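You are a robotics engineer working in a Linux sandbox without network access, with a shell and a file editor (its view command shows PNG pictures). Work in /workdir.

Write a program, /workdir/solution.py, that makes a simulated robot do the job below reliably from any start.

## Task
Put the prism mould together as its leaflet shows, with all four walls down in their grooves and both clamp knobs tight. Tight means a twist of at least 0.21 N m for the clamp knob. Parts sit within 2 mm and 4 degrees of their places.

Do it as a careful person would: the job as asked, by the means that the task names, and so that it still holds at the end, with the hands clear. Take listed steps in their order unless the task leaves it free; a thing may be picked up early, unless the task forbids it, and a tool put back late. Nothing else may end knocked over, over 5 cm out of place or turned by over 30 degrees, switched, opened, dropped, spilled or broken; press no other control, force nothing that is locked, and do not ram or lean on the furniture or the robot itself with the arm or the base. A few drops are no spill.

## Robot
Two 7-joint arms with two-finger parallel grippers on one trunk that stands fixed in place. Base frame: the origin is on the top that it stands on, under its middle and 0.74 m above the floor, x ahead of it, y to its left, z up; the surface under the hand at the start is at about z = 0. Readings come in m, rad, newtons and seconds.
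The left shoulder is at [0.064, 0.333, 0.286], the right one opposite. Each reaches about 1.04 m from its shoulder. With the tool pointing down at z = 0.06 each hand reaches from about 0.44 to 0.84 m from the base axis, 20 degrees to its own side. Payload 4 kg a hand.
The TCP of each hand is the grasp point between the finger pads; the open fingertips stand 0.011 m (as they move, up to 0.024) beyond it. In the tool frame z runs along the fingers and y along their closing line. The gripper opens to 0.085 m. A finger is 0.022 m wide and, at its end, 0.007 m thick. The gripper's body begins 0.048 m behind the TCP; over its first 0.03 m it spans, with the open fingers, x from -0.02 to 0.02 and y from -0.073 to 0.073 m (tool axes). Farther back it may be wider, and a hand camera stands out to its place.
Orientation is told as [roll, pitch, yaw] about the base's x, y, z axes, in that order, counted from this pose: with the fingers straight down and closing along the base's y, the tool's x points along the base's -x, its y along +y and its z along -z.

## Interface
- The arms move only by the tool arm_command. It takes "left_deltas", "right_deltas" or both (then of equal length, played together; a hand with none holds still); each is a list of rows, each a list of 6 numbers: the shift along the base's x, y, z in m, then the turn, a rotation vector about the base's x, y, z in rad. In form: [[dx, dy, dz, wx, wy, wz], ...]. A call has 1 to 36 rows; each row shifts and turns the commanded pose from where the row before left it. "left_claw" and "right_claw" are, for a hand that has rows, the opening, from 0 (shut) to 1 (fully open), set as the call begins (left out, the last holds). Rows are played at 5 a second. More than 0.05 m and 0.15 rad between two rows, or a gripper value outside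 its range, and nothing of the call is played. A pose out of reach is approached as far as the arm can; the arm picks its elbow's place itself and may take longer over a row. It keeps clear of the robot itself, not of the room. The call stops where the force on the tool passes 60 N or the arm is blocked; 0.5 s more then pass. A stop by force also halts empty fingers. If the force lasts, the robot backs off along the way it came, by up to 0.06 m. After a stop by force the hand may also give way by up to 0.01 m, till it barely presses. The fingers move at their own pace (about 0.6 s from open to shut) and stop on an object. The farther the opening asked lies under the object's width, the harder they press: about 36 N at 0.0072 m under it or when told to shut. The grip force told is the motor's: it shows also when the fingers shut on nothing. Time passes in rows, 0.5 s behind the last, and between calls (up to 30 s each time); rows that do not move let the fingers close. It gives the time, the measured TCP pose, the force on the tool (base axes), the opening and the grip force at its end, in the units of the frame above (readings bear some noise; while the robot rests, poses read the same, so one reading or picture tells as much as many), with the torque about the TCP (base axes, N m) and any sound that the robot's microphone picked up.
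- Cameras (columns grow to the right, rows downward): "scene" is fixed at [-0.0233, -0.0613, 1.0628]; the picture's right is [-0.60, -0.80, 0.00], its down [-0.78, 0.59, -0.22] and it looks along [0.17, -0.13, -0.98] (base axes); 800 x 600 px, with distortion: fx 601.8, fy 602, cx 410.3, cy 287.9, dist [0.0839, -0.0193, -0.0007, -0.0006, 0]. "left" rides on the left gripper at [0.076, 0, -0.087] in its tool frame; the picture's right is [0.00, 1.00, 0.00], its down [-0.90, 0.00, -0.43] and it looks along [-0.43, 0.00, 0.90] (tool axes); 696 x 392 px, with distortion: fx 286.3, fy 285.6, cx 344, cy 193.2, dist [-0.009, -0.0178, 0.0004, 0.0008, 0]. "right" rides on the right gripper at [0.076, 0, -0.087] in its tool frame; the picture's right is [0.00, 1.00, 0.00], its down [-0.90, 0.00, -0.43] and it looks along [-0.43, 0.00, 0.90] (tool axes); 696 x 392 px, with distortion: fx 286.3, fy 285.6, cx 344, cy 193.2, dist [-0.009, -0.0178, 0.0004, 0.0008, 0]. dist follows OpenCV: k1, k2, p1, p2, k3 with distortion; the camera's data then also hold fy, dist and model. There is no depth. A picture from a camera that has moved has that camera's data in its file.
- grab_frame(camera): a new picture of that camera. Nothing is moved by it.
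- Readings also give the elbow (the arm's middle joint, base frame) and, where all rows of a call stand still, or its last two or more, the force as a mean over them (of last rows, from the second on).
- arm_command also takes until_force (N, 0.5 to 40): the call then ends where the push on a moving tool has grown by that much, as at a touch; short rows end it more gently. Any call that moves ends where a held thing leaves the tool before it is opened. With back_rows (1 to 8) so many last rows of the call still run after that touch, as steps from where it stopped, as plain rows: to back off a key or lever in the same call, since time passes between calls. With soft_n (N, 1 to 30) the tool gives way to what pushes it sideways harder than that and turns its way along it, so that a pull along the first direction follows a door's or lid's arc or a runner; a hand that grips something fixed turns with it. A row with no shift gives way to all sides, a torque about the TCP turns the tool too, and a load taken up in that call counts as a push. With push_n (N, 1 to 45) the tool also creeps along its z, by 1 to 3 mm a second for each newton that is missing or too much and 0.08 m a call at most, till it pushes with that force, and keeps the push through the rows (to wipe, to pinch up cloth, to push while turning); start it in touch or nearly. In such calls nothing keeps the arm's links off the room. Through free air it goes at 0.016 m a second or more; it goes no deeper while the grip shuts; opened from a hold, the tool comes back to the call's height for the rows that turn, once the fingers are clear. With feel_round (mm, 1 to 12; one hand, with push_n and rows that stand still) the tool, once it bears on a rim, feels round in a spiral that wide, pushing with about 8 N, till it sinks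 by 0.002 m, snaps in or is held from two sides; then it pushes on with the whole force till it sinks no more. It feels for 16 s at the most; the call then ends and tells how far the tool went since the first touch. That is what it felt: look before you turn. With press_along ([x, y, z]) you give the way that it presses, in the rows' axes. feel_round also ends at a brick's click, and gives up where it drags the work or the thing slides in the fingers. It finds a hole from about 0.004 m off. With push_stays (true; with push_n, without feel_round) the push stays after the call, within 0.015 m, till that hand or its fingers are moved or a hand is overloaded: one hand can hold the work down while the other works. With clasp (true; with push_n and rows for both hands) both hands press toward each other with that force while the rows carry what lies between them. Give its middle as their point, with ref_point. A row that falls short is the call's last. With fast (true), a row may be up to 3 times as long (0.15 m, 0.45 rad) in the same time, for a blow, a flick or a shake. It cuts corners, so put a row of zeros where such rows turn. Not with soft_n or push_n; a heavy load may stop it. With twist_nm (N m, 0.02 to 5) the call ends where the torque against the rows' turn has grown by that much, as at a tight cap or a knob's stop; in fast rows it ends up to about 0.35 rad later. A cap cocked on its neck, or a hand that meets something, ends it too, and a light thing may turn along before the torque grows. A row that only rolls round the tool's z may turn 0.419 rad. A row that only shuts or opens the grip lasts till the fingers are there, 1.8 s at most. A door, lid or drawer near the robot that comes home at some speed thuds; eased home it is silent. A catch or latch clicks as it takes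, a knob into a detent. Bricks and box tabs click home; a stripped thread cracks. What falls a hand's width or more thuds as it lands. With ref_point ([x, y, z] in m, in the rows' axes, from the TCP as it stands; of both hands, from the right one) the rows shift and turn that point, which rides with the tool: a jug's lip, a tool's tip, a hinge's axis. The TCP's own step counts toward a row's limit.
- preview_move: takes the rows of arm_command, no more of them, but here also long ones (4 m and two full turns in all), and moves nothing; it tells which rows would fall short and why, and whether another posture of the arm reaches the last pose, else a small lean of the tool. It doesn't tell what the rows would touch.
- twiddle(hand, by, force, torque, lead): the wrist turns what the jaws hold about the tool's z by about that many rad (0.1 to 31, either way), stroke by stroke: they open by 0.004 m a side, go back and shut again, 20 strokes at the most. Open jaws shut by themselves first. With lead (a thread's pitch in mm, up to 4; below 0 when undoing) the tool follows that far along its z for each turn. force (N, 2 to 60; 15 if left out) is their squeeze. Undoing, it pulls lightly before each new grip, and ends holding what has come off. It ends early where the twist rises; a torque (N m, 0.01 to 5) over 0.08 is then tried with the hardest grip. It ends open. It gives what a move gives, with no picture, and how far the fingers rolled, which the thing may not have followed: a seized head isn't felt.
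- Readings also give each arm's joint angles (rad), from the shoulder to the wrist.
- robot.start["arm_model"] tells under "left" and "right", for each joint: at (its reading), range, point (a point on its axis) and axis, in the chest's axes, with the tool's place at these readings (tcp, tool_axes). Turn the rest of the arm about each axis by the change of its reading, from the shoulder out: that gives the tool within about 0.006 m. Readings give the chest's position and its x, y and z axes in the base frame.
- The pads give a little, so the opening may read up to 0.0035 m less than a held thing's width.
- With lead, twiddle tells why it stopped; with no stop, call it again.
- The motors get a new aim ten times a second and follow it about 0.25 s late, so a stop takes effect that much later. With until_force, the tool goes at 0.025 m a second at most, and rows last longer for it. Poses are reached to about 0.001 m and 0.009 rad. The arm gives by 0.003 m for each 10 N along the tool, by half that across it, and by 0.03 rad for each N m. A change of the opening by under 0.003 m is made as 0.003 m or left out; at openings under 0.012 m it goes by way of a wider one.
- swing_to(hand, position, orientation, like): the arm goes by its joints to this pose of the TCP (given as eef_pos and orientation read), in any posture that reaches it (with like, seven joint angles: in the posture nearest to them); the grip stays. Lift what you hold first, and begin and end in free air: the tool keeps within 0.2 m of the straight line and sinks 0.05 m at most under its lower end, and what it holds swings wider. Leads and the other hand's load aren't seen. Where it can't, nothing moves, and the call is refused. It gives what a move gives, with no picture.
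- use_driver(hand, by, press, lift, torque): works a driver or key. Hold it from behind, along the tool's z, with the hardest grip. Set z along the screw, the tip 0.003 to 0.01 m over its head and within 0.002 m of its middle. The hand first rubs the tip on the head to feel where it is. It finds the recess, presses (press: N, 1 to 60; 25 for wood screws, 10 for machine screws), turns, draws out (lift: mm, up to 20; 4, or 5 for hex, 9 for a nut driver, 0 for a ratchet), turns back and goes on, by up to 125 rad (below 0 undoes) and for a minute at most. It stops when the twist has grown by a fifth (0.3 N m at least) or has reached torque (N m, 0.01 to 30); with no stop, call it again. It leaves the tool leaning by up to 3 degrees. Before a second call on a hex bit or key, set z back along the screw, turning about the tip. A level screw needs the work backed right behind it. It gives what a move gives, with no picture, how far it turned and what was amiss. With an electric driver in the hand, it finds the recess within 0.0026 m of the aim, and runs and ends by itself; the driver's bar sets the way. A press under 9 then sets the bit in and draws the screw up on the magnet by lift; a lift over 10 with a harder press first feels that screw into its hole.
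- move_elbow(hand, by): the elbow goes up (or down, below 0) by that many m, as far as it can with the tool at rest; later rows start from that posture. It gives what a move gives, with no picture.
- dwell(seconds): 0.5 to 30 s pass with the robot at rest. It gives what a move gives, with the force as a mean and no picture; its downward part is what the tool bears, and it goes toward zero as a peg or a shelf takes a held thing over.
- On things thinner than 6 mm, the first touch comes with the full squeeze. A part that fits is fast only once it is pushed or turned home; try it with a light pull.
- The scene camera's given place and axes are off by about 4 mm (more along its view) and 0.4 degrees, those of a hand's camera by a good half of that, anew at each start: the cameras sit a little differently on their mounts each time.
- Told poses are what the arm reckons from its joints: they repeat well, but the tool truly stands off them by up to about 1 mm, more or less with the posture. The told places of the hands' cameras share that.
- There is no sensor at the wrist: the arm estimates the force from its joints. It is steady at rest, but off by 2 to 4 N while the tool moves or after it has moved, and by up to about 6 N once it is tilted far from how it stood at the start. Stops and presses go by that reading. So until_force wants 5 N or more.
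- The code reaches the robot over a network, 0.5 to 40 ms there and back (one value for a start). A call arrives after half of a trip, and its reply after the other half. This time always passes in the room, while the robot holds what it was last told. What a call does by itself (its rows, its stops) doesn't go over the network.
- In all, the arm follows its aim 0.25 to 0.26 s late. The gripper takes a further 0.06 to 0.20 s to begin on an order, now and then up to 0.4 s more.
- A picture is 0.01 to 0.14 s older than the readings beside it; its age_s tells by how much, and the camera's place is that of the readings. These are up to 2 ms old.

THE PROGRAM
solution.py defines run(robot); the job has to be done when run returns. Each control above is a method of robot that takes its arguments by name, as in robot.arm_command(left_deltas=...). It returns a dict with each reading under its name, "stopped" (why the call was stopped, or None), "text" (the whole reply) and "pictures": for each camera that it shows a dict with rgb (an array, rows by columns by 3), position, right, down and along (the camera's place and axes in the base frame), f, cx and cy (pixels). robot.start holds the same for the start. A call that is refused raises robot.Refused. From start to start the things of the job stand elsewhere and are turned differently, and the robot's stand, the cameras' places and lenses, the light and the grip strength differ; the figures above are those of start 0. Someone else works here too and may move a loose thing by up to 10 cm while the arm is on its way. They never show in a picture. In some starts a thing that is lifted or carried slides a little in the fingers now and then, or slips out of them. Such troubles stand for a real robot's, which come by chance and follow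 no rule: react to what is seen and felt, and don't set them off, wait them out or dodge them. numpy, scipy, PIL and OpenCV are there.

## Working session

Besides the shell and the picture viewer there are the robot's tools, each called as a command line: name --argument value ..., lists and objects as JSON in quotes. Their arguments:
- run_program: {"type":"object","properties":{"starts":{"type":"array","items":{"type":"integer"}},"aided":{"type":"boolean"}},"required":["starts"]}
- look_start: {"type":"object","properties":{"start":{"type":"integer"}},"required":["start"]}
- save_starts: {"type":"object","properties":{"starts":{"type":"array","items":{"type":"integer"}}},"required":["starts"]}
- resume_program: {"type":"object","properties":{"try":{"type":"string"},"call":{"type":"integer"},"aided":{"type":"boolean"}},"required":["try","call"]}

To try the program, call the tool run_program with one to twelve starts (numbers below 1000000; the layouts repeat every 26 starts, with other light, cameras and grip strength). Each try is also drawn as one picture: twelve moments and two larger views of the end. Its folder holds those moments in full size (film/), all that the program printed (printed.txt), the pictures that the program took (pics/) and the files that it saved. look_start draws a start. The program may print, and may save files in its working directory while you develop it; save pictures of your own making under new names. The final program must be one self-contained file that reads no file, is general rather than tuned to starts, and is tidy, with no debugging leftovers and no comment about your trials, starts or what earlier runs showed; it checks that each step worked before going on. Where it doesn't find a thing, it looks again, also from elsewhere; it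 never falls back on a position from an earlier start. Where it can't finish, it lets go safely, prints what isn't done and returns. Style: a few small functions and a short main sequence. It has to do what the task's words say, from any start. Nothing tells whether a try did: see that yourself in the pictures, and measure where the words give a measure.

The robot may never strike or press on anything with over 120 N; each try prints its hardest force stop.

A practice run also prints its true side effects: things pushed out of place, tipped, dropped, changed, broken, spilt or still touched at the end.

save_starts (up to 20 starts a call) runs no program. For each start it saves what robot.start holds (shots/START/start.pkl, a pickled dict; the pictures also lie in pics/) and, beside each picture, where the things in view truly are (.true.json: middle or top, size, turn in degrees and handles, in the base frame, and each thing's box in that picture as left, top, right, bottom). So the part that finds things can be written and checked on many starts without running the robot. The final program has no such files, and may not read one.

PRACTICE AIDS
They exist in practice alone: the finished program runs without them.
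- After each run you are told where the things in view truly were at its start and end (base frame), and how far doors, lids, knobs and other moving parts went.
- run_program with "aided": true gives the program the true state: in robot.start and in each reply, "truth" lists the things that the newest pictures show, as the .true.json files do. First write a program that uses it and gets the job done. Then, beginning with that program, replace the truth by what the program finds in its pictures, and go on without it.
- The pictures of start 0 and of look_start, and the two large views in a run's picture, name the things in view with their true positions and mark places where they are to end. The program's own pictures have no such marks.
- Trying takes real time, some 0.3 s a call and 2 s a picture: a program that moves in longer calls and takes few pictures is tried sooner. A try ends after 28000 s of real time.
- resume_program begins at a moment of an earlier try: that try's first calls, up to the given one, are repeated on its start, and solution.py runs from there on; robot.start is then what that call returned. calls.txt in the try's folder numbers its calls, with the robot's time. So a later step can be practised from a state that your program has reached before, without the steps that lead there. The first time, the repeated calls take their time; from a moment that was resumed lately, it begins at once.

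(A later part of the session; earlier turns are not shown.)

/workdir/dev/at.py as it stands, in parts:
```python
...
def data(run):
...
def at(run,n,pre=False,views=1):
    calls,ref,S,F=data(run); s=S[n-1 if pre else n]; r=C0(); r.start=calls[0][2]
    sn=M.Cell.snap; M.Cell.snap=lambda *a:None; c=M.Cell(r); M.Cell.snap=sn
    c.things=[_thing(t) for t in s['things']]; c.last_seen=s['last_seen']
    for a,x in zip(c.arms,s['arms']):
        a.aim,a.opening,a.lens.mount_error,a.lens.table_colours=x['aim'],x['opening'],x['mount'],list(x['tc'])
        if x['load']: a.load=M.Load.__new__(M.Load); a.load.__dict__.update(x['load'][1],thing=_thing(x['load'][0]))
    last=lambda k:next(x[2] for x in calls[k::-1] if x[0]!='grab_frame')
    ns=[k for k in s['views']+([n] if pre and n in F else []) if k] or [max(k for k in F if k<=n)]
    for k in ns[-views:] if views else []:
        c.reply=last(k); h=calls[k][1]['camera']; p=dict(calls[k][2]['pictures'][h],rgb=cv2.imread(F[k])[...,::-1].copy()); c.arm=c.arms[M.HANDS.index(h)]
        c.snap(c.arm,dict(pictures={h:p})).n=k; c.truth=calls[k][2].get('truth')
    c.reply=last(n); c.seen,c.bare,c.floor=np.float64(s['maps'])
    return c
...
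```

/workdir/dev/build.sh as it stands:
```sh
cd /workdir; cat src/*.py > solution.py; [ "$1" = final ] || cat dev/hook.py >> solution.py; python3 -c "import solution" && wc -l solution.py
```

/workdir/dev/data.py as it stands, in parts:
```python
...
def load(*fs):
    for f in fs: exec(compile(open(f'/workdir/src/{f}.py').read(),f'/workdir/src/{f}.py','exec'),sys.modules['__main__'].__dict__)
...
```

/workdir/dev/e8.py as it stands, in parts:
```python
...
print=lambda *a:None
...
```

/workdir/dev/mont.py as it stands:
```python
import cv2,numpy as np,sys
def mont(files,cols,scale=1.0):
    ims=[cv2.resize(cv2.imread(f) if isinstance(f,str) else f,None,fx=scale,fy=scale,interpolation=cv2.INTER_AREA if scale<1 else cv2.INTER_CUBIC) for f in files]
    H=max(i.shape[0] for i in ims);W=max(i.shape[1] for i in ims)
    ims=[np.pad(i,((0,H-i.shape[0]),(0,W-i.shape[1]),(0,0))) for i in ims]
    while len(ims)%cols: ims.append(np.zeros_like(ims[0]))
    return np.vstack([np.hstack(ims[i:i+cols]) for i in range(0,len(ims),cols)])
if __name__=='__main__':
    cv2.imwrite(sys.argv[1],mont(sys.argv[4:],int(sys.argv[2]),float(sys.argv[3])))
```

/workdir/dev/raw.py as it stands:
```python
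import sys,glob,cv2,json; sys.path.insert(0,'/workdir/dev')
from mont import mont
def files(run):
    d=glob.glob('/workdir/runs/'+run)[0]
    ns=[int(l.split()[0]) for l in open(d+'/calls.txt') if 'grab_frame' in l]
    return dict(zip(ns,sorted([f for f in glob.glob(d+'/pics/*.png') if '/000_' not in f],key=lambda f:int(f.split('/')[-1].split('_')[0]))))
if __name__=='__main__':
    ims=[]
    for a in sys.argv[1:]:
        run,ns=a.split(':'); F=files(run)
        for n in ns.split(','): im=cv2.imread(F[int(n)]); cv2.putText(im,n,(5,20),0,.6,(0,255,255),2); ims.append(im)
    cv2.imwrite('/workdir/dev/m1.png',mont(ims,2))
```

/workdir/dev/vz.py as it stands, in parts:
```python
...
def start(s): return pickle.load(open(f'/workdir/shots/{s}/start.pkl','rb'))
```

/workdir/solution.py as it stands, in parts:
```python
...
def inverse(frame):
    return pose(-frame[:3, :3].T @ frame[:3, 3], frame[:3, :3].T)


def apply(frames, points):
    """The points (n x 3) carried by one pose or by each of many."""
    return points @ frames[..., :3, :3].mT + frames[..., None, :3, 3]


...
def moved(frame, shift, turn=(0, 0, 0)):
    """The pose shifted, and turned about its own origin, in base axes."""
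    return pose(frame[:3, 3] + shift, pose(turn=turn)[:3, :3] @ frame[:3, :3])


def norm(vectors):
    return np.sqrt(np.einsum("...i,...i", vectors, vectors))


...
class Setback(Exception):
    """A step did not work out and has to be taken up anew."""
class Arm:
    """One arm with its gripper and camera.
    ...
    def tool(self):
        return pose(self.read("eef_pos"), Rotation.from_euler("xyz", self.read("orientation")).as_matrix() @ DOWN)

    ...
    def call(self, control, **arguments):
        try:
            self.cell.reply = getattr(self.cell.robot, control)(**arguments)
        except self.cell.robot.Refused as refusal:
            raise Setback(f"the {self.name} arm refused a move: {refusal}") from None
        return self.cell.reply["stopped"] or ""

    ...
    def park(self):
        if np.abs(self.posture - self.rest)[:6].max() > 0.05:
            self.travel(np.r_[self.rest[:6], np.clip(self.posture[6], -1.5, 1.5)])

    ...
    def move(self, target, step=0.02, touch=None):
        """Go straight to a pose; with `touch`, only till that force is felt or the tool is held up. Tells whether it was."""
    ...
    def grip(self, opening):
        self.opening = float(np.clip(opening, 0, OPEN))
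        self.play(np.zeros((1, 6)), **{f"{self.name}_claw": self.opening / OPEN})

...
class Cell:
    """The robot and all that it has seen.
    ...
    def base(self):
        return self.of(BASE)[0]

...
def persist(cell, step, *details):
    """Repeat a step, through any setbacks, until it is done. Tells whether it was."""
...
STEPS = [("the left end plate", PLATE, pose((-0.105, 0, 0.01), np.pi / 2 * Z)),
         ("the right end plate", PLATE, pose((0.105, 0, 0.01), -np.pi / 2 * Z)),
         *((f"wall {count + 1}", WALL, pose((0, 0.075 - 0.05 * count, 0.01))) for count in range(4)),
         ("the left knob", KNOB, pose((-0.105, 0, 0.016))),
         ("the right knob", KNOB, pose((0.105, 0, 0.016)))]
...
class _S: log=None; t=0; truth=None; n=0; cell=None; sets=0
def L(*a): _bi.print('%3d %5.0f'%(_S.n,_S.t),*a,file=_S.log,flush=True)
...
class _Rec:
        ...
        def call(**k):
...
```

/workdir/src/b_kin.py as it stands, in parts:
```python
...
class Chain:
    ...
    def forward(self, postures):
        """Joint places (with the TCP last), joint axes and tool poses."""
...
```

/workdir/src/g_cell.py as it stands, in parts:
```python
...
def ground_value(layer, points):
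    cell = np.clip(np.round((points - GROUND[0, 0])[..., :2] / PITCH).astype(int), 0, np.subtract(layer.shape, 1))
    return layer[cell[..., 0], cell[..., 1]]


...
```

```bash
cd /workdir/dev; ./sb 038
```

```text
== 038_start296
46 base or leaflet was not found. |408 clamp knob is not where it was. |484 The mould is assembled and both knobs are tight.
== 038_start297
401 The mould is assembled and both knobs are tight.
== 038_start298
409 The mould is assembled and both knobs are tight.
== 038_start300
384 The mould is assembled and both knobs are tight.
== 038_start301
167 left arm was stopped: stopped in row 3 (left hand): held thing left tool |268 right arm was stopped: stopped in row 3 (right hand): held thing left tool |451 The mould is assembled and both knobs are tight.
== 038_start302
408 The mould is assembled and both knobs are tight.
== 038_start303
80 right arm was stopped: stopped in row 5 (right hand): held thing left tool |433 The mould is assembled and both knobs are tight.
== 038_start305
366 The mould is assembled and both knobs are tight.
== 038_start306
306 right arm was stopped: stopped in row 2 (right hand): held thing left tool |430 The mould is assembled and both knobs are tight.
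== 038_start307
422 The mould is assembled and both knobs are tight.
== 038_start308
414 The mould is assembled and both knobs are tight.
== 038_start309
112 end plate is not where it was. |276 left arm was stopped: stopped in row 3 (left hand): held thing left tool |457 The mould is assembled and both knobs are tight.
```

```bash
cd /workdir/dev; cp -r ../src ../keep/src038; ./lg 038_start296 0 90 xxx | grep -E 'leaflet|base|!!'; for d in ../runs/03[78]_*; do grep -E 'found (leaflet|base)' $d/log.txt | awk '{printf "%s %s  ", substr($4,1,1),$5}'; echo -n "| "; done
```

```text
 40 63 detect ['leaflet', 'base'] 10 cpu 4.5
 40 63 found base 0.80 [306.74 -20.81 5.15] [0. -0. 1.]
 40 63 found leaflet 0.46 [614.65 22.14 133.41] [0. 0.88 0.47]
 46 78 detect ['leaflet', 'base'] 11 cpu 2.3
 46 78 !! Trying again: the base or the leaflet was not found.
 82 140 detect ['leaflet', 'base'] 16 cpu 5.3
 82 140 found leaflet 0.55 [623.07 30.42 133.41] [0. 0.88 0.47]
 87 151 detect ['leaflet', 'base'] 16 cpu 4.7
 87 151 found leaflet 0.60 [624.03 25.21 133.41] [-0. 0.88 0.47]
b 0.76  l 0.67  l 0.61  | b 0.86  l 0.57  l 0.55  | b 0.61  l 0.52  l 0.64  | b 0.79  l 0.64  l 0.65  | b 0.87  l 0.66  l 0.59  | l 0.57  b 0.57  l 0.61  | b 0.67  l 0.67  l 0.63  | b 0.84  l 0.63  l 0.62  | b 0.80  l 0.62  l 0.65  | b 0.87  l 0.68  l 0.60  | b 0.82  l 0.68  l 0.66  | b 0.70  l 0.68  l 0.59  | b 0.80  l 0.46  l 0.55  l 0.60  | b 0.86  l 0.65  l 0.57  | b 0.74  l 0.67  l 0.58  | b 0.83  l 0.65  l 0.61  | b 0.75  l 0.61  l 0.51  | b 0.71  l 0.58  l 0.58  | b 0.82  l 0.63  l 0.61  | b 0.78  l 0.67  l 0.66  | b 0.85  l 0.66  l 0.64  | b 0.70  l 0.59  l 0.56  | b 0.82  l 0.60  l 0.65  | b 0.80  l 0.65  l 0.67  | 
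```

View /workdir/runs/038_start296/film.png

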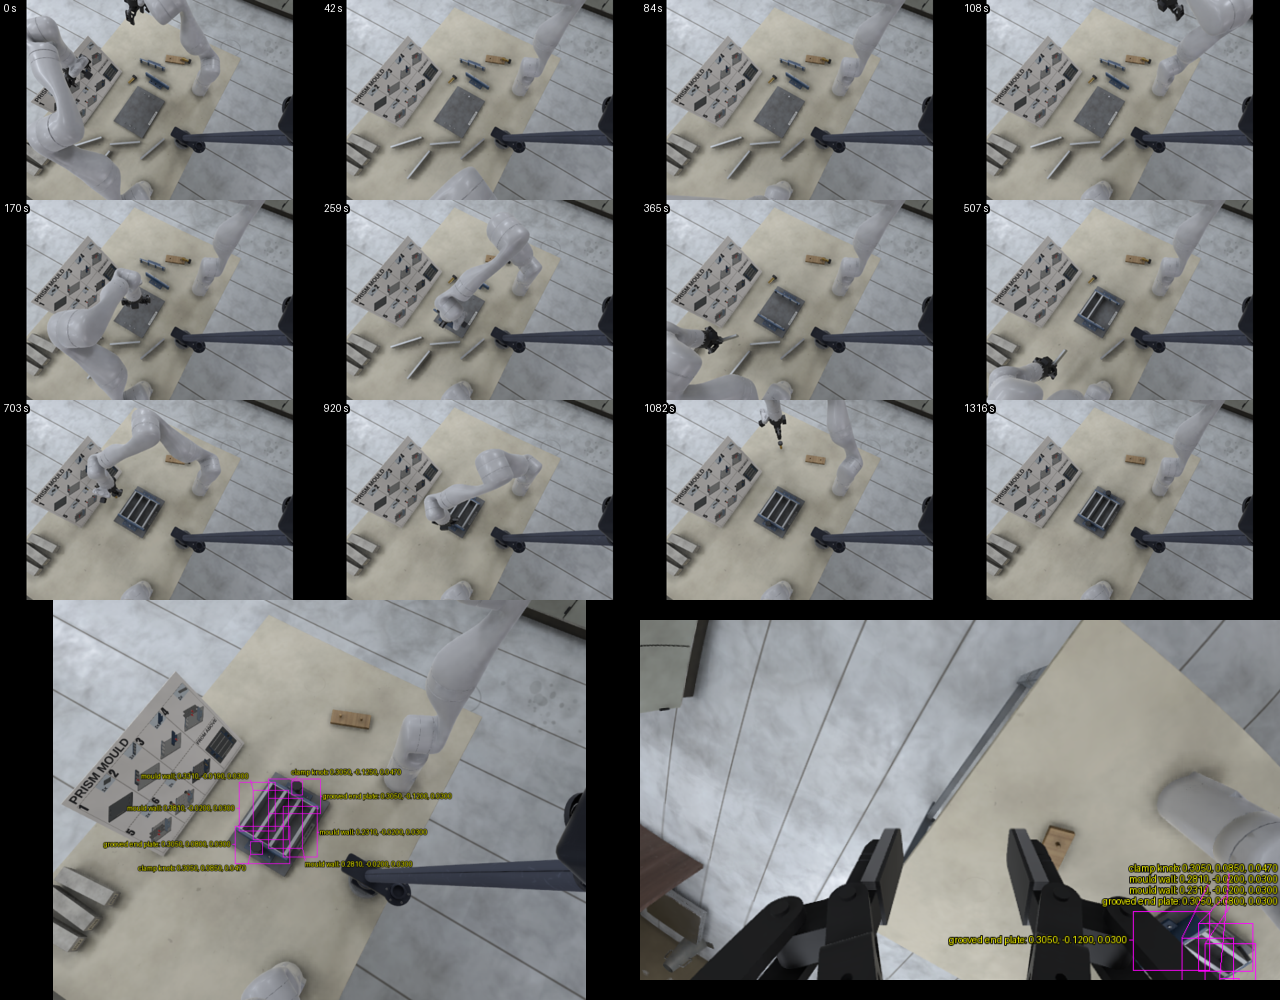

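```bash
cd /workdir/dev; export OMP_NUM_THREADS=1; cat > t54.py <<'E'
from at import *
tot=[]; sl=[]
for d in sorted(glob.glob('/workdir/runs/03[2378]_*')):
    run=d.split('/')[-1]
    calls,ref,S,F=data(run)
    c=at(run,max(S),views=0); dist=cv2.distanceTransform(c.table,cv2.DIST_L2,5)*.02
    rows=[]; prev=calls[0][2]; t0={}
    for n in range(1,len(calls)):
        name,k,r=calls[n]
        if name=='grab_frame': continue
        s=S.get(n-1)
        if s:
            for a,x in zip(c.arms,s['arms']):
                if x['load']:
                    t0.setdefault(a.name,prev['time'])
                    q=np.linspace(prev[a.name+'_joint angles'],r[a.name+'_joint angles'],10); p=a.chain.forward(q)[2][:,:3,3]
                    dt=(r['time']-prev['time'])/10
                    rows+=[(dt,e,z) for e,z in zip(M.ground_value(dist,p),p[:,2])]
                    if 'left the tool' in (r['stopped'] or '') and a.name in r['stopped']: sl.append((round(r['time']-t0[a.name]),x['load'][0][0][-4:],int(p[-1,2]*100)))
                else: t0.pop(a.name,0)
        prev=r
    rows=np.array(rows); tot.append(rows)
    off=rows[rows[:,1]<.05,0].sum()
    if off>1: print(run,'loaded %.0f s, near edge %.1f s'%(rows[:,0].sum(),off))
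R=np.vstack(tot); T=R[:,0].sum()
print([(e,round(R[R[:,1]<e,0].sum()/T,4)) for e in (.01,.05,.1,.15)],[(z,round(R[R[:,2]>z,0].sum()/T,3)) for z in (.15,.2,.3,.4)])
print(sorted(sl))
E
python3 t54.py 2>&1 | sed 's/np.float64//g'
```

```text
033_start235 loaded 408 s, near edge 17.7 s
033_start255 loaded 365 s, near edge 16.3 s
037_start287 loaded 383 s, near edge 9.0 s
[(0.01, (0.0002)), (0.05, (0.0025)), (0.1, (0.0105)), (0.15, (0.0224))] [(0.15, (0.199)), (0.2, (0.02)), (0.3, (0.003)), (0.4, (0.0))]
[(2, 'knob', 9), (2, 'knob', 11), (2, 'knob', 11), (2, 'knob', 11), (2, 'knob', 12), (2, 'late', 8), (2, 'wall', 7), (2, 'wall', 7), (2, 'wall', 7), (2, 'wall', 7), (2, 'wall', 7), (2, 'wall', 8), (3, 'knob', 13), (3, 'wall', 9), (3, 'wall', 9), (3, 'wall', 10), (4, 'knob', 14), (4, 'late', 12), (5, 'late', 15), (7, 'wall', 14), (8, 'late', 14), (8, 'late', 15), (8, 'wall', 13), (12, 'late', 15), (13, 'wall', 19), (14, 'late', 12), (23, 'late', 15)]
```

```bash
cd /workdir/dev; cat dropper.py; cat topple.py | head -30
```

```text
def _drop(cell,part,seat,rng):
    while True:
        try: arm=fetch(cell,part,seat); break
        except Setback: recover(cell)
    th=arm.load.thing; home=th.middle*[1,1,0]
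    for _ in range(400):
        k=rng.integers(3); p=(apply(cell.base.pose,rng.uniform(-1,1,(1,3))*[.16,.13,0])[0] if k else home+rng.normal(0,.04,3)*[1,1,0])
        if _<300 and k and max(abs(apply(inverse(cell.base.pose),p[None])[0,:2]/[.13,.1]))<.85: continue
        F=pose(p+rng.uniform(.05,.085)*Z,rng.uniform(0,7)*Z)@pose(turn=rng.normal(0,.15)*Y)@rolled(rng.choice([-1,1])*rng.uniform(20,65))@pose(-part.middle)
        T=F@arm.load.grasp; q,_i=arm.chain.solve(T)
        if not len(q): continue
        c=awkwardness(arm,q)+1e3*(arm.clearance(q,np.vstack([arm.load.balls,hand_balls(.04)]),arm.obstacles(),False)<.01)
        if c.min()<8: break
    q=q[c.argmin()]; L('DROP at',p)
    try:
        arm.other.park(); sh,hov=arm.way_out(q,arm.load.balls,arm.obstacles()); arm.travel(hov); arm.enter(T,sh)
        arm.grip(.04); arm.load=None; cell.last_seen=p; cell.views=[]; arm.call('dwell',seconds=1); arm.withdraw()
    except Setback as e: L('drop failed',e); recover(cell)
def _run(robot):
    cell=Cell(robot); persist(cell,Cell.survey); rng=np.random.default_rng(int(robot.start['pictures']['left']['rgb'].sum()))
    for i,st in enumerate(STEPS[:_LAST]):
        if i in _DROPS: _drop(cell,st[1],cell.base.pose@st[2],rng)
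        n=_S.sets
        ok=persist(cell,install,*st[1:]); L('STEP',st[0],ok,_S.sets-n)
        if not ok: _bi.print('FAILED',st[0]); break
    for a in cell.arms: a.park()

def _run(robot):
    cell=Cell(robot); persist(cell,Cell.survey)
    for st in STEPS[:2]: persist(cell,install,*st[1:])
    opts=[]
    for th in cell.loose(WALL):
        for sg in 1,-1:
            way=sg*th.pose[:3,1]; fl=Thing(WALL,laid_flat(WALL,moved(th.pose,.03*way)@pose(WALL.middle)@rolled(90)@pose(-WALL.middle)))
            hard=min((holds(cell,th,fl.pose,WALL.grasps,True)[0]+WALL.grasps.costs).min(),99)
            for arm in cell.arms:
                c,q=arm_push(arm,th,th.middle-.025*way+.009*Z,.035*way)
                if c<np.inf: opts.append((c*.1-hard,th,arm,q,way,fl))
    opts.sort(key=lambda o:o[0]); done=[]
    for c,th,arm,q,way,fl in opts:
        if th in done or len(done)>=2 or (done and c>-60): continue
        done.append(th); L('TOPPLE',c,th.middle,way)
        try:
            sh=come_over(arm,q,hand_balls(0),0); T=arm.chain.forward(q)[2][0]; arm.enter(T,sh); arm.move(moved(T,.035*way),touch=12); th.pose=fl.pose; arm.move(T); arm.withdraw()
        except Setback as e: L('topple failed',e); recover(cell)
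    for th in done: cell.forget(th)
    cell.views=[]
    for st in STEPS[2:6]: print(st[0],persist(cell,install,*st[1:])) if st is STEPS[5] else persist(cell,install,*st[1:])
    for a in cell.arms: a.park()
```

```bash
cd /workdir/dev; cat > dropper2.py <<'E'

_travel=Arm.travel
def _tr(arm,goal):
    _travel(arm,goal); cell=arm.cell
    if _S.armed and arm.load and arm.load.use=='fit' and norm((arm.tool-cell.base.pose)[:2,3])<.14:
        _S.armed=False; rng=_S.rng
        d=(rng.uniform(-.04,.04,3)+rng.uniform(0,.6)*(cell.base.pose-arm.tool)[:3,3])*[1,1,0]
        arm.move(moved(arm.aim,d,rng.normal(0,.3)*Z),touch=10); L('DROP',arm.load.thing.shape.name,apply(inverse(cell.base.pose),arm.tool[None,:3,3])*1000)
        arm.grip(arm.load.width+.012); arm.call('dwell',seconds=1); arm.grip(max(arm.load.width-.01,0)); raise Setback('dropped on purpose')
Arm.travel=_tr
def _run(robot):
    _S.armed=False
    cell=Cell(robot); persist(cell,Cell.survey); _S.rng=rng=np.random.default_rng(int(robot.start['pictures']['left']['rgb'].sum()))
    drops=(rng.integers(2,4),rng.integers(4,6),6)
    for i,st in enumerate(STEPS[:7]):
        _S.armed=i in drops; n=_S.sets
        ok=persist(cell,install,*st[1:]); L('STEP',st[0],ok,_S.sets-n)
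        if not ok: _bi.print('FAILED',st[0]); break
    for a in cell.arms: a.park()
E
sh build.sh; cat dropper2.py >> ../solution.py
```

```text
1783 solution.py
```

run_program --starts '[0,3,7,8,11,14,16,19]' --aided true

```text
start 0: the program ran to its end; ended at 1678 s after 676 calls; force stops 0; side effects: none; picture: runs/039_start0/film.png
truly, at the start (base frame, m): grooved end plate middle [0.248, -0.346, 0.02], turned 94.0 degrees; grooved end plate middle [0.14, -0.672, 0.02], turned -80.0 degrees; mould wall middle [0.228, -0.011, 0.02], turned 1.0 degrees; mould wall middle [0.37, 0.069, 0.02], turned 112.0 degrees; mould wall middle [0.236, 0.12, 0.02], turned -86.0 degrees; mould wall middle [0.148, 0.122, 0.02], turned 92.0 degrees; clamp knob middle [0.32, -0.427, 0.012], turned -8.0 degrees; prism mould base middle [0.255, -0.17, 0.014], turned -90.0 degrees; prism mould leaflet middle [0.567, -0.251, 0.133], turned -99.0 degrees; knob peg block middle [0.18, -0.459, 0.013], turned -85.0 degrees; mortar prism middle [0.6, 0.246, 0.02], turned -85.0 degrees
truly, at the end (base frame, m): grooved end plate middle [0.255, -0.27, 0.03], turned -90.0 degrees; grooved end plate middle [0.256, -0.071, 0.03], turned 91.0 degrees; mould wall middle [0.44, 0.079, 0.02], turned -32.0 degrees; mould wall middle [0.33, -0.169, 0.03], turned 90.0 degrees; mould wall middle [0.272, -0.167, 0.035], turned -107.0 degrees; mould wall middle [0.3, 0.32, 0.02], turned -141.0 degrees; clamp knob middle [0.32, -0.427, 0.012], turned -8.0 degrees; clamp knob middle [0.101, -0.416, 0.012], turned 117.0 degrees
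FAILED wall 2

start 3: the program ran to its end; ended at 1773 s after 760 calls; force stops 0; side effects: none; picture: runs/039_start3/film.png
truly, at the start (base frame, m): grooved end plate middle [0.253, -0.02, 0.02], turned 41.0 degrees; grooved end plate middle [0.061, 0.137, 0.02], turned -102.0 degrees; mould wall middle [0.263, 0.36, 0.02], turned -121.0 degrees; mould wall middle [0.494, 0.577, 0.02], turned -57.0 degrees; mould wall middle [0.489, 0.377, 0.02], turned -141.0 degrees; mould wall middle [0.329, 0.468, 0.02], turned 132.0 degrees; clamp knob middle [0.113, -0.137, 0.02], turned -164.0 degrees; clamp knob middle [0.186, -0.219, 0.012], turned -46.0 degrees; prism mould leaflet middle [0.605, 0.046, 0.133], turned -140.0 degrees; prism mould base middle [0.343, 0.194, 0.014], turned -135.0 degrees; knob peg block middle [0.152, -0.121, 0.013], turned -161.0 degrees
truly, at the end (base frame, m): grooved end plate middle [0.414, 0.265, 0.03], turned 45.0 degrees; grooved end plate middle [0.273, 0.124, 0.03], turned -135.0 degrees; mould wall middle [0.326, 0.212, 0.03], turned -135.0 degrees; mould wall middle [0.396, 0.141, 0.03], turned -135.0 degrees; mould wall middle [0.291, 0.247, 0.03], turned 45.0 degrees; mould wall middle [0.361, 0.176, 0.03], turned -135.0 degrees; clamp knob middle [0.417, 0.269, 0.047], turned -84.0 degrees; clamp knob middle [0.186, -0.219, 0.012], turned -46.0 degrees

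start 7: the program ran to its end; ended at 1879 s after 926 calls; force stops 0; side effects: pm wall2 is still touched; picture: runs/039_start7/film.png
truly, at the start (base frame, m): grooved end plate middle [0.44, -0.447, 0.02], turned 10.0 degrees; grooved end plate middle [0.254, -0.36, 0.02], turned -9.0 degrees; mould wall middle [0.149, -0.073, 0.02], turned -68.0 degrees; mould wall middle [0.375, 0.09, 0.02], turned 6.0 degrees; mould wall middle [0.41, 0.178, 0.02], turned -178.0 degrees; mould wall middle [0.199, 0.114, 0.02], turned -85.0 degrees; clamp knob middle [0.309, -0.595, 0.012], turned -108.0 degrees; clamp knob middle [0.146, -0.316, 0.012], turned -138.0 degrees; prism mould base middle [0.305, -0.12, 0.014], turned -90.0 degrees; prism mould leaflet middle [0.608, -0.076, 0.133], turned -95.0 degrees; knob peg block middle [0.24, -0.545, 0.013], turned -76.0 degrees
truly, at the end (base frame, m): grooved end plate middle [0.305, -0.02, 0.03], turned 90.0 degrees; grooved end plate middle [0.306, -0.219, 0.03], turned -90.0 degrees; mould wall middle [0.273, -0.108, 0.051], turned -95.0 degrees; mould wall middle [0.38, -0.12, 0.03], turned 90.0 degrees; mould wall middle [0.146, 0.703, 0.375], turned 162.0 degrees; mould wall middle [0.331, -0.119, 0.03], turned -90.0 degrees; clamp knob middle [0.309, -0.595, 0.012], turned -108.0 degrees; clamp knob middle [0.146, -0.316, 0.012], turned -138.0 degrees; knob peg block middle [0.24, -0.545, 0.013], turned -76.0 degrees
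FAILED wall 3

start 8: the program ran to its end; ended at 1242 s after 537 calls; force stops 0; side effects: none; picture: runs/039_start8/film.png
truly, at the start (base frame, m): grooved end plate middle [0.129, -0.191, 0.02], turned -94.0 degrees; grooved end plate middle [0.376, -0.146, 0.02], turned -72.0 degrees; mould wall middle [0.255, 0.311, 0.02], turned 108.0 degrees; mould wall middle [0.363, 0.507, 0.02], turned -4.0 degrees; mould wall middle [0.428, 0.343, 0.02], turned -108.0 degrees; mould wall middle [0.134, 0.104, 0.02], turned 85.0 degrees; clamp knob middle [0.169, -0.343, 0.012], turned -166.0 degrees; clamp knob middle [0.177, -0.263, 0.012], turned 175.0 degrees; mortar prism middle [0.65, 0.496, 0.02], turned -85.0 degrees; prism mould leaflet middle [0.635, 0.12, 0.133], turned -94.0 degrees; knob peg block middle [0.305, -0.31, 0.013], turned -90.0 degrees; mortar prism middle [0.65, 0.558, 0.02], turned -92.0 degrees; prism mould base middle [0.305, 0.08, 0.014], turned -90.0 degrees; mortar prism middle [0.65, 0.62, 0.02], turned -87.0 degrees
truly, at the end (base frame, m): grooved end plate middle [0.305, -0.02, 0.03], turned -90.0 degrees; grooved end plate middle [0.305, 0.18, 0.03], turned 90.0 degrees; mould wall middle [0.28, 0.081, 0.03], turned 90.0 degrees; mould wall middle [0.231, 0.079, 0.03], turned -90.0 degrees; mould wall middle [0.38, 0.079, 0.03], turned -90.0 degrees; mould wall middle [0.33, 0.079, 0.03], turned 90.0 degrees; clamp knob middle [0.305, 0.185, 0.047], turned -85.0 degrees; clamp knob middle [0.177, -0.263, 0.012], turned 175.0 degrees

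start 11: the program ran to its end; ended at 1734 s after 761 calls; force stops 0; side effects: none; picture: runs/039_start11/film.png
truly, at the start (base frame, m): grooved end plate middle [0.261, 0.21, 0.02], turned 48.0 degrees; grooved end plate middle [0.159, -0.149, 0.02], turned 179.0 degrees; mould wall middle [0.635, 0.218, 0.02], turned 178.0 degrees; mould wall middle [0.754, 0.072, 0.02], turned 158.0 degrees; mould wall middle [0.71, -0.032, 0.02], turned -167.0 degrees; mould wall middle [0.718, -0.159, 0.02], turned -2.0 degrees; clamp knob middle [0.411, 0.175, 0.012], turned 72.0 degrees; clamp knob middle [0.0, -0.086, 0.012], turned -122.0 degrees; prism mould base middle [0.48, -0.005, 0.014], turned 180.0 degrees; prism mould leaflet middle [0.573, -0.324, 0.133], turned 174.0 degrees
truly, at the end (base frame, m): grooved end plate middle [0.579, -0.005, 0.03], turned 0.0 degrees; grooved end plate middle [0.38, -0.005, 0.03], turned -180.0 degrees; mould wall middle [0.48, -0.081, 0.03], turned 180.0 degrees; mould wall middle [0.218, 0.184, 0.02], turned -66.0 degrees; mould wall middle [0.486, 0.035, 0.036], turned -179.0 degrees; mould wall middle [0.48, -0.03, 0.03], turned 0.0 degrees; clamp knob middle [0.411, 0.175, 0.012], turned 72.0 degrees; clamp knob middle [0.0, -0.086, 0.012], turned -122.0 degrees
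FAILED wall 3

start 14: the program ran to its end; ended at 2076 s after 881 calls; force stops 0; side effects: none; picture: runs/039_start14/film.png
truly, at the start (base frame, m): grooved end plate middle [0.279, -0.211, 0.02], turned 82.0 degrees; grooved end plate middle [0.29, -0.322, 0.02], turned -103.0 degrees; mould wall middle [0.426, 0.219, 0.02], turned 92.0 degrees; mould wall middle [0.129, -0.007, 0.02], turned 86.0 degrees; mould wall middle [0.359, 0.258, 0.02], turned 115.0 degrees; mould wall middle [0.234, 0.2, 0.02], turned 42.0 degrees; clamp knob middle [0.192, -0.421, 0.012], turned 163.0 degrees; clamp knob middle [0.138, -0.127, 0.012], turned 124.0 degrees; prism mould leaflet middle [0.591, -0.11, 0.133], turned -93.0 degrees; prism mould base middle [0.305, -0.02, 0.014], turned -90.0 degrees; knob peg block middle [0.305, -0.41, 0.013], turned -90.0 degrees; mortar prism middle [0.65, 0.396, 0.02], turned -85.0 degrees
truly, at the end (base frame, m): grooved end plate middle [0.305, -0.12, 0.03], turned -90.0 degrees; grooved end plate middle [0.305, 0.08, 0.03], turned 90.0 degrees; mould wall middle [0.28, -0.02, 0.03], turned -90.0 degrees; mould wall middle [0.33, -0.02, 0.03], turned 90.0 degrees; mould wall middle [0.231, -0.021, 0.03], turned 90.0 degrees; mould wall middle [0.38, -0.02, 0.03], turned -90.0 degrees; clamp knob middle [0.305, 0.085, 0.047], turned -130.0 degrees; clamp knob middle [0.138, -0.127, 0.012], turned 124.0 degrees

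start 16: the program ran to its end; ended at 1768 s after 787 calls; force stops 0; side effects: none; picture: runs/039_start16/film.png
truly, at the start (base frame, m): grooved end plate middle [0.229, 0.008, 0.02], turned -149.0 degrees; grooved end plate middle [0.177, -0.064, 0.02], turned -129.0 degrees; mould wall middle [0.443, 0.339, 0.02], turned -30.0 degrees; mould wall middle [0.213, 0.409, 0.02], turned 61.0 degrees; mould wall middle [0.443, 0.472, 0.02], turned -76.0 degrees; mould wall middle [0.609, 0.308, 0.02], turned -73.0 degrees; clamp knob middle [0.044, -0.145, 0.012], turned 77.0 degrees; clamp knob middle [0.113, 0.135, 0.012], turned 166.0 degrees; prism mould leaflet middle [0.576, -0.041, 0.133], turned -141.0 degrees; prism mould base middle [0.343, 0.194, 0.014], turned -135.0 degrees; knob peg block middle [0.136, -0.173, 0.013], turned -138.0 degrees
truly, at the end (base frame, m): grooved end plate middle [0.414, 0.264, 0.03], turned 45.0 degrees; grooved end plate middle [0.273, 0.124, 0.03], turned -136.0 degrees; mould wall middle [0.396, 0.14, 0.03], turned -135.0 degrees; mould wall middle [0.338, 0.488, 0.005], turned -124.0 degrees; mould wall middle [0.521, 0.38, 0.02], turned 74.0 degrees; mould wall middle [0.379, 0.158, 0.035], turned -135.0 degrees; clamp knob middle [0.044, -0.145, 0.012], turned 77.0 degrees; clamp knob middle [0.113, 0.135, 0.012], turned 166.0 degrees
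FAILED wall 2

start 19: the program ran to its end; ended at 1513 s after 667 calls; force stops 0; side effects: none; picture: runs/039_start19/film.png
truly, at the start (base frame, m): grooved end plate middle [0.361, -0.229, 0.02], turned 89.0 degrees; grooved end plate middle [0.267, -0.324, 0.02], turned -87.0 degrees; mould wall middle [0.332, 0.292, 0.02], turned -88.0 degrees; mould wall middle [0.43, 0.032, 0.02], turned -88.0 degrees; mould wall middle [0.122, 0.191, 0.02], turned -22.0 degrees; mould wall middle [0.45, 0.24, 0.02], turned -85.0 degrees; clamp knob middle [0.421, -0.331, 0.012], turned -119.0 degrees; clamp knob middle [0.124, -0.269, 0.012], turned -93.0 degrees; prism mould leaflet middle [0.629, -0.022, 0.133], turned -97.0 degrees; prism mould base middle [0.305, -0.02, 0.014], turned -90.0 degrees; knob peg block middle [0.305, -0.41, 0.013], turned -90.0 degrees; mortar prism middle [0.65, 0.396, 0.02], turned -85.0 degrees; mortar prism middle [0.65, 0.458, 0.02], turned -92.0 degrees
truly, at the end (base frame, m): grooved end plate middle [0.305, -0.12, 0.03], turned -90.0 degrees; grooved end plate middle [0.305, 0.08, 0.03], turned 90.0 degrees; mould wall middle [0.33, -0.019, 0.03], turned -90.0 degrees; mould wall middle [0.23, -0.02, 0.03], turned 90.0 degrees; mould wall middle [0.28, -0.019, 0.03], turned -90.0 degrees; mould wall middle [0.38, -0.019, 0.03], turned -90.0 degrees; clamp knob middle [0.305, 0.085, 0.047], turned -168.0 degrees; clamp knob middle [0.124, -0.269, 0.012], turned -93.0 degrees
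```

```bash
cd /workdir/dev; sh build.sh final; ./sb 039
```

```text
1716 solution.py
== 039_start0
189 dropped on purpose. |208 wall lies otherwise than was thought. |235 wall did not go in.
== 039_start11
185 dropped on purpose. x2 |346 wall did not go in.
== 039_start14
151 dropped on purpose. |318 left hand met something on its way. |328 wall has shifted. |335 left hand met something on its way. |377 wall is not where it was. |686 dropped on purpose.
== 039_start16
84 right arm was stopped: stopped in row 2 (right hand): held thing left tool |114 left arm was stopped: stopped in row 4 (left hand): held thing left tool |248 dropped on purpose. |296 wall did not go in. x2 |349 left arm was stopped: stopped in row 3 (left hand): held thing left tool |391 wall did not go in. x2 |457 wall lies otherwise than was thought. |485 wall did not go in. x2 |538 right arm was stopped: stopped in row 2 (right hand): held thing left tool |588 wall did not go in. x2 |648 right arm was stopped: stopped in row 3 (right hand): held thing left tool |695 wall did not go in. |717 left arm was stopped: stopped in row 3 (left hand): held thing left tool |755 wall did not go in. |781 right arm was stopped: stopped in row 4 (right ha
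== 039_start19
88 right arm did not get there: stopped (right hand): held thing left tool |178 left arm did not get there: stopped (left hand): held thing left tool |274 dropped on purpose. x3 |536 clamp knob lies otherwise than was thought. |586 left arm did not get there: stopped (left hand): 
== 039_start3
184 dropped on purpose. |303 fingers did not shut on wall. |359 right hand met something on its way. |373 wall is not where it was. |464 no wall can be reached. |486 wall is not where it was. |511 no wall can be reached. |560 dropped on purpose.
== 039_start7
150 dropped on purpose. |188 right hand met something on its way. |284 dropped on purpose. |307 wall is not where it was. |463 right hand met something on its way. x13 |717 left hand met something on its way.
== 039_start8
103 end plate is not where it was. |195 dropped on purpose.
```

```bash
cd /workdir/dev; export OMP_NUM_THREADS=1; ./lg 039_start0 186 240 xxx | cut -c1-130; echo; ./lg 039_start11 240 350 xxx | grep -v inspect | cut -c1-130; echo;  ./lg 039_start16 245 300 xxx | grep -v inspect | cut -c1-130
```

```text
186 395 DROP wall [[-28.15 -7.78 173.4 ]]
189 398 !! Trying again: dropped on purpose.
190 399 detect ['wall'] 0 cpu 0.0
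194 405 detect ['wall'] 1 cpu 1.0
194 405 found wall 0.69 [245.12 -208.93 68.2 ] [0.13 0.12 0.98]
203 421 detect ['wall'] 3 cpu 1.9
203 421 found wall 0.45 [279.08 -164.47 14.89] [-0.06 1. -0.02]
203 421 take left wall [279.08 -164.47 14.89] grasp 318 tilt 3 [1.17 0.88 0. 1.41 -0.07 0.82 -2.38]
208 431 confirm 0.70 wall at [275.1 -175.1 16.2] yaw -103.1 tilt 81.7 | err [-1.9 -6.1 -24.8] yaw -105.0 tilt 125
208 431 !! Trying again: the wall lies otherwise than was thought.
208 431 take left wall [227.95 -10.34 20. ] grasp 40 tilt 0 [1.1 0.61 0. 2.07 -0. 0.46 -1.12]
213 440 confirm 0.78 wall at [226.7 -10.4 20. ] yaw -179.0 tilt 0.0 | err [-1.3 0.6 -0. ] yaw 1.0 tilt 0
217 446 confirm 0.79 wall at [227.4 -10.6 20. ] yaw -178.9 tilt 0.0 | err [-0.6 0.4 -0. ] yaw 1.0 tilt 0
220 452 width 0.0099 35.8
223 454 inspect [-0.18 0.21 -0.01 0.11 0.14 -0.55] 0.0099 wall at [227.5 -9.8 106.3] yaw -178.9 tilt 0.1 | err [-0.5 0.2 -0.7] yaw
226 461 inspect [0.04 0.07 0.01 0.03 -0.05 0.17] 0.0099 wall at [281.3 -169.9 152.4] yaw 90.2 tilt 0.3 | err [-0.7 0.1 -0.6] yaw -
230 467 inspect [1.65 -0.05 6.39 -0.56 -1.07 1.22] 0.0099 wall at [280.9 -172.5 72.5] yaw 90.1 tilt 0.2 | err [-0.1 -1.5 -6.5] yaw
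230 467 base 0.61 base at [254.8 -170. 5.2] yaw -89.9 tilt 0.0 | err [-0.2 -0. -8.8] yaw -90.0 tilt 0
235 494 touch [-0.48 0.22 35.91 0.98 -1.57 -1.02] [0.7 0.4 -2.7]
235 494 !! Trying again: the wall did not go in.
239 502 inspect [1.07 0.1 12.51 -0.78 0.25 -2.87] 0.0099 wall at [279.9 -171. 161.8] yaw 90.2 tilt 0.1 | err [-0.1 -2. -20.2] yaw 

246 474 base 0.65 base at [480.6 -5.5 5.1] yaw 180.0 tilt 0.0 | err [0.6 -0.5 -8.8] yaw -180.0 tilt 0
251 503 touch [0.9 0.02 12.22 1.11 1.5 2.99] [-0.5 0.9 -1.9]
253 505 touch [-4.3 -0.08 -0. -0.84 4.51 2.58] [-0.9 1.6 -4.5]
255 508 touch [4.6 0.02 -0. 1.11 0.5 0.99] [1.7 1.6 -5.6]
256 509 inserted [0.2 -0.08 0.32 1.11 0.5 2.99] [-0.1 0.9 -4.6]
256 509 let go [480.63 -30.49 10. ] [0.2 -0.08 0.32 1.11 0.5 2.99]
260 515 STEP wall 2 True 1
260 515 take left wall [755.48 70.44 20. ] grasp 0 tilt 12 [0.15 1.22 -0.64 0.81 0.69 1.06 2.86]
268 533 confirm 0.80 wall at [755.2 70.8 20. ] yaw -21.9 tilt 0.0 | err [1.2 -1.2 -0. ] yaw 158.0 tilt 0
272 539 confirm 0.68 wall at [755. 70.9 20. ] yaw -22.1 tilt 0.0 | err [1. -1.1 -0. ] yaw 158.0 tilt 0
275 545 width 0.01 30.1
281 553 DROP wall [[38.05 -12.37 172.2 ]]
284 557 !! Trying again: dropped on purpose.
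285 558 detect ['wall'] 0 cpu 0.0
289 562 detect ['wall'] 1 cpu 1.4
289 562 found wall 0.77 [440.88 -8.14 54.79] [0. 1. -0.]
301 587 detect ['wall'] 3 cpu 1.8
301 587 found wall 0.82 [441.36 -7.74 54.25] [-0. 1. -0.02]
301 587 take right wall [441.36 -7.74 54.25] grasp 316 tilt 1 [0.74 0.7 -0. 1.67 -0. 0.76 1.7 ]
306 596 confirm 0.77 wall at [441.4 -7.7 54.3] yaw -40.6 tilt 88.7 | err [0.4 -0.7 -0.7] yaw 140.0 tilt 90
310 602 confirm 0.72 wall at [441.4 -7.8 54.3] yaw -40.6 tilt 89.0 | err [0.4 -0.8 -0.7] yaw 140.0 tilt 90
313 609 width 0.04 29.6
341 666 base 0.65 base at [480.3 -6.5 5.2] yaw 179.7 tilt 0.0 | err [0.3 -1.5 -8.8] yaw -180.0 tilt 0
346 692 touch [-0.5 -0.16 48.54 1.67 1.93 1.24] [-2.5 1.5 -0.7]
346 692 !! Trying again: the wall did not go in.

245 498 DROP wall [[7.67 70.17 172.4 ]]
246 499 arm_command ["left joints allow a turn about the tool's z of: [2.793, -5.76]", 'heard: thud']
248 502 !! Trying again: dropped on purpose.
249 503 detect ['wall'] 0 cpu 0.0
256 517 detect ['wall'] 1 cpu 0.8
256 517 found wall 0.54 [347.54 140.93 54.54] [0. 1. 0.04]
266 536 detect ['wall'] 3 cpu 1.5
266 536 found wall 0.56 [358.74 166.05 15.38] [0.02 1. -0.02]
266 536 take left wall [443.03 471.4 20. ] grasp 1 tilt 12 [-0.18 0.66 0. 1.99 0.41 0.55 1.15]
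274 554 confirm 0.72 wall at [443.7 472.1 20. ] yaw -75.7 tilt 0.0 | err [0.7 0.1 -0. ] yaw -76.0 tilt 0
278 561 confirm 0.80 wall at [443.6 472.2 20. ] yaw -75.7 tilt 0.0 | err [0.6 0.2 -0. ] yaw -76.0 tilt 0
281 567 width 0.0099 25.0
291 583 base 0.61 base at [343.8 193.2 5.2] yaw -135.2 tilt 0.0 | err [0.8 -0.8 -8.8] yaw -135.0 tilt 0
296 608 touch [0.11 0.55 41.58 -5.3 7.48 -1.75] [-1.9 0.3 -1.8]
296 608 !! Trying again: the wall did not go in.
```

```bash
cd /workdir/dev; export OMP_NUM_THREADS=1; python3 at.py 039_start0:203,208 039_start16:256,266 039_start11:341 039_start7:307; ./lg 039_start11 313 420 xxx | cut -c1-120 | head -24
```

```text
313 609 width 0.04 29.6
316 612 inspect [0.16 0.21 0.01 0.01 0.42 1.78] 0.04 wall at [441.6 -8. 175.5] yaw -40.7 tilt 89.1 | err [0.6 0. -0.5] y
323 639 inspect [-0.08 0.1 -0.06 -0.1 0.3 -2.69] 0.04 wall at [497.3 218.6 176.1] yaw 2.8 tilt 13.6 | err [0.3 0.6 -0.9]
334 656 inspect [-0.92 0.39 -2.2 0.6 -1.24 4.6 ] 0.01 wall at [497.4 219.1 176.6] yaw -177.5 tilt 13.8 | err [0.4 -0.9 1
337 661 inspect [-0.05 0.01 0. -0.37 0.07 -0.69] 0.01 wall at [480.7 19.6 152.5] yaw 180.0 tilt 0.3 | err [-0.3 -0.4 1.5
341 666 inspect [-0.28 0.2 0.02 0.57 0.23 1.13] 0.01 wall at [480.1 19.2 79. ] yaw 179.7 tilt 0.5 | err [0.1 -1.8 3. ] y
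341 666 base 0.65 base at [480.3 -6.5 5.2] yaw 179.7 tilt 0.0 | err [0.3 -1.5 -8.8] yaw -180.0 tilt 0
346 692 touch [-0.5 -0.16 48.54 1.67 1.93 1.24] [-2.5 1.5 -0.7]
346 692 !! Trying again: the wall did not go in.
349 698 inspect [-2.44 -0.27 -9.47 -1.26 0.9 -0.89] 0.01 wall at [480.3 19.5 196.4] yaw 179.7 tilt 0.3 | err [0.3 -0.5 1
352 703 inspect [0.01 0.03 -0.01 -0.04 0.14 0.27] 0.01 wall at [500.4 320.3 111.1] yaw -165.3 tilt 0.0 | err [0.4 -0.7 1
355 709 touch [-0.11 0.23 23.94 -4.46 11.11 -2.23] [-2.5 -0.4 -2. ]
355 709 let go [499.79 320.25 0. ] [0.08 0.03 11.94 -4.45 11.12 0.01]
356 710 take left wall [499.79 320.25 20. ] grasp 40 tilt 0 [0.02 0.69 0. 1.86 -0. 0.59 -0.27]
361 722 confirm 0.78 wall at [500.3 320.3 20. ] yaw -165.3 tilt 0.0 | err [1.3 -0.7 -0. ] yaw -165.0 tilt 0
365 728 confirm 0.78 wall at [500.1 320.1 20. ] yaw -165.3 tilt 0.0 | err [1.1 -0.9 -0. ] yaw -165.0 tilt 0
368 734 width 0.01 29.4
370 735 inspect [-0. 0.27 0.01 0.14 -0.08 3.07] 0.01 wall at [499.6 320.1 106.5] yaw -165.5 tilt 0.1 | err [0.6 -0.9 -0.
373 745 inspect [-0.23 0.12 0. 0.06 0.1 2. ] 0.01 wall at [481. 19.5 153.4] yaw -0.2 tilt 0.1 | err [1. -0.5 0.4] yaw 0.
377 750 inspect [0.15 -0.1 -0. -0.03 -0.07 2.02] 0.01 wall at [480.2 19.1 79.7] yaw -0.2 tilt 0.5 | err [0.2 -0.9 -0.3] 
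377 750 base 0.49 base at [480.4 -6.4 5.1] yaw 179.7 tilt 0.0 | err [0.4 -1.4 -8.9] yaw 180.0 tilt 0
382 776 touch [0.28 0.19 41.09 0.85 -5.06 0.97] [-2.6 0. -3.5]
382 776 !! Trying again: the wall did not go in.
385 783 inspect [2.34 0.09 9. 0.13 0.38 0.93] 0.01 wall at [477.9 18.7 171. ] yaw -0.3 tilt 0.1 | err [-1.1 -0.3 -9. ] y
```

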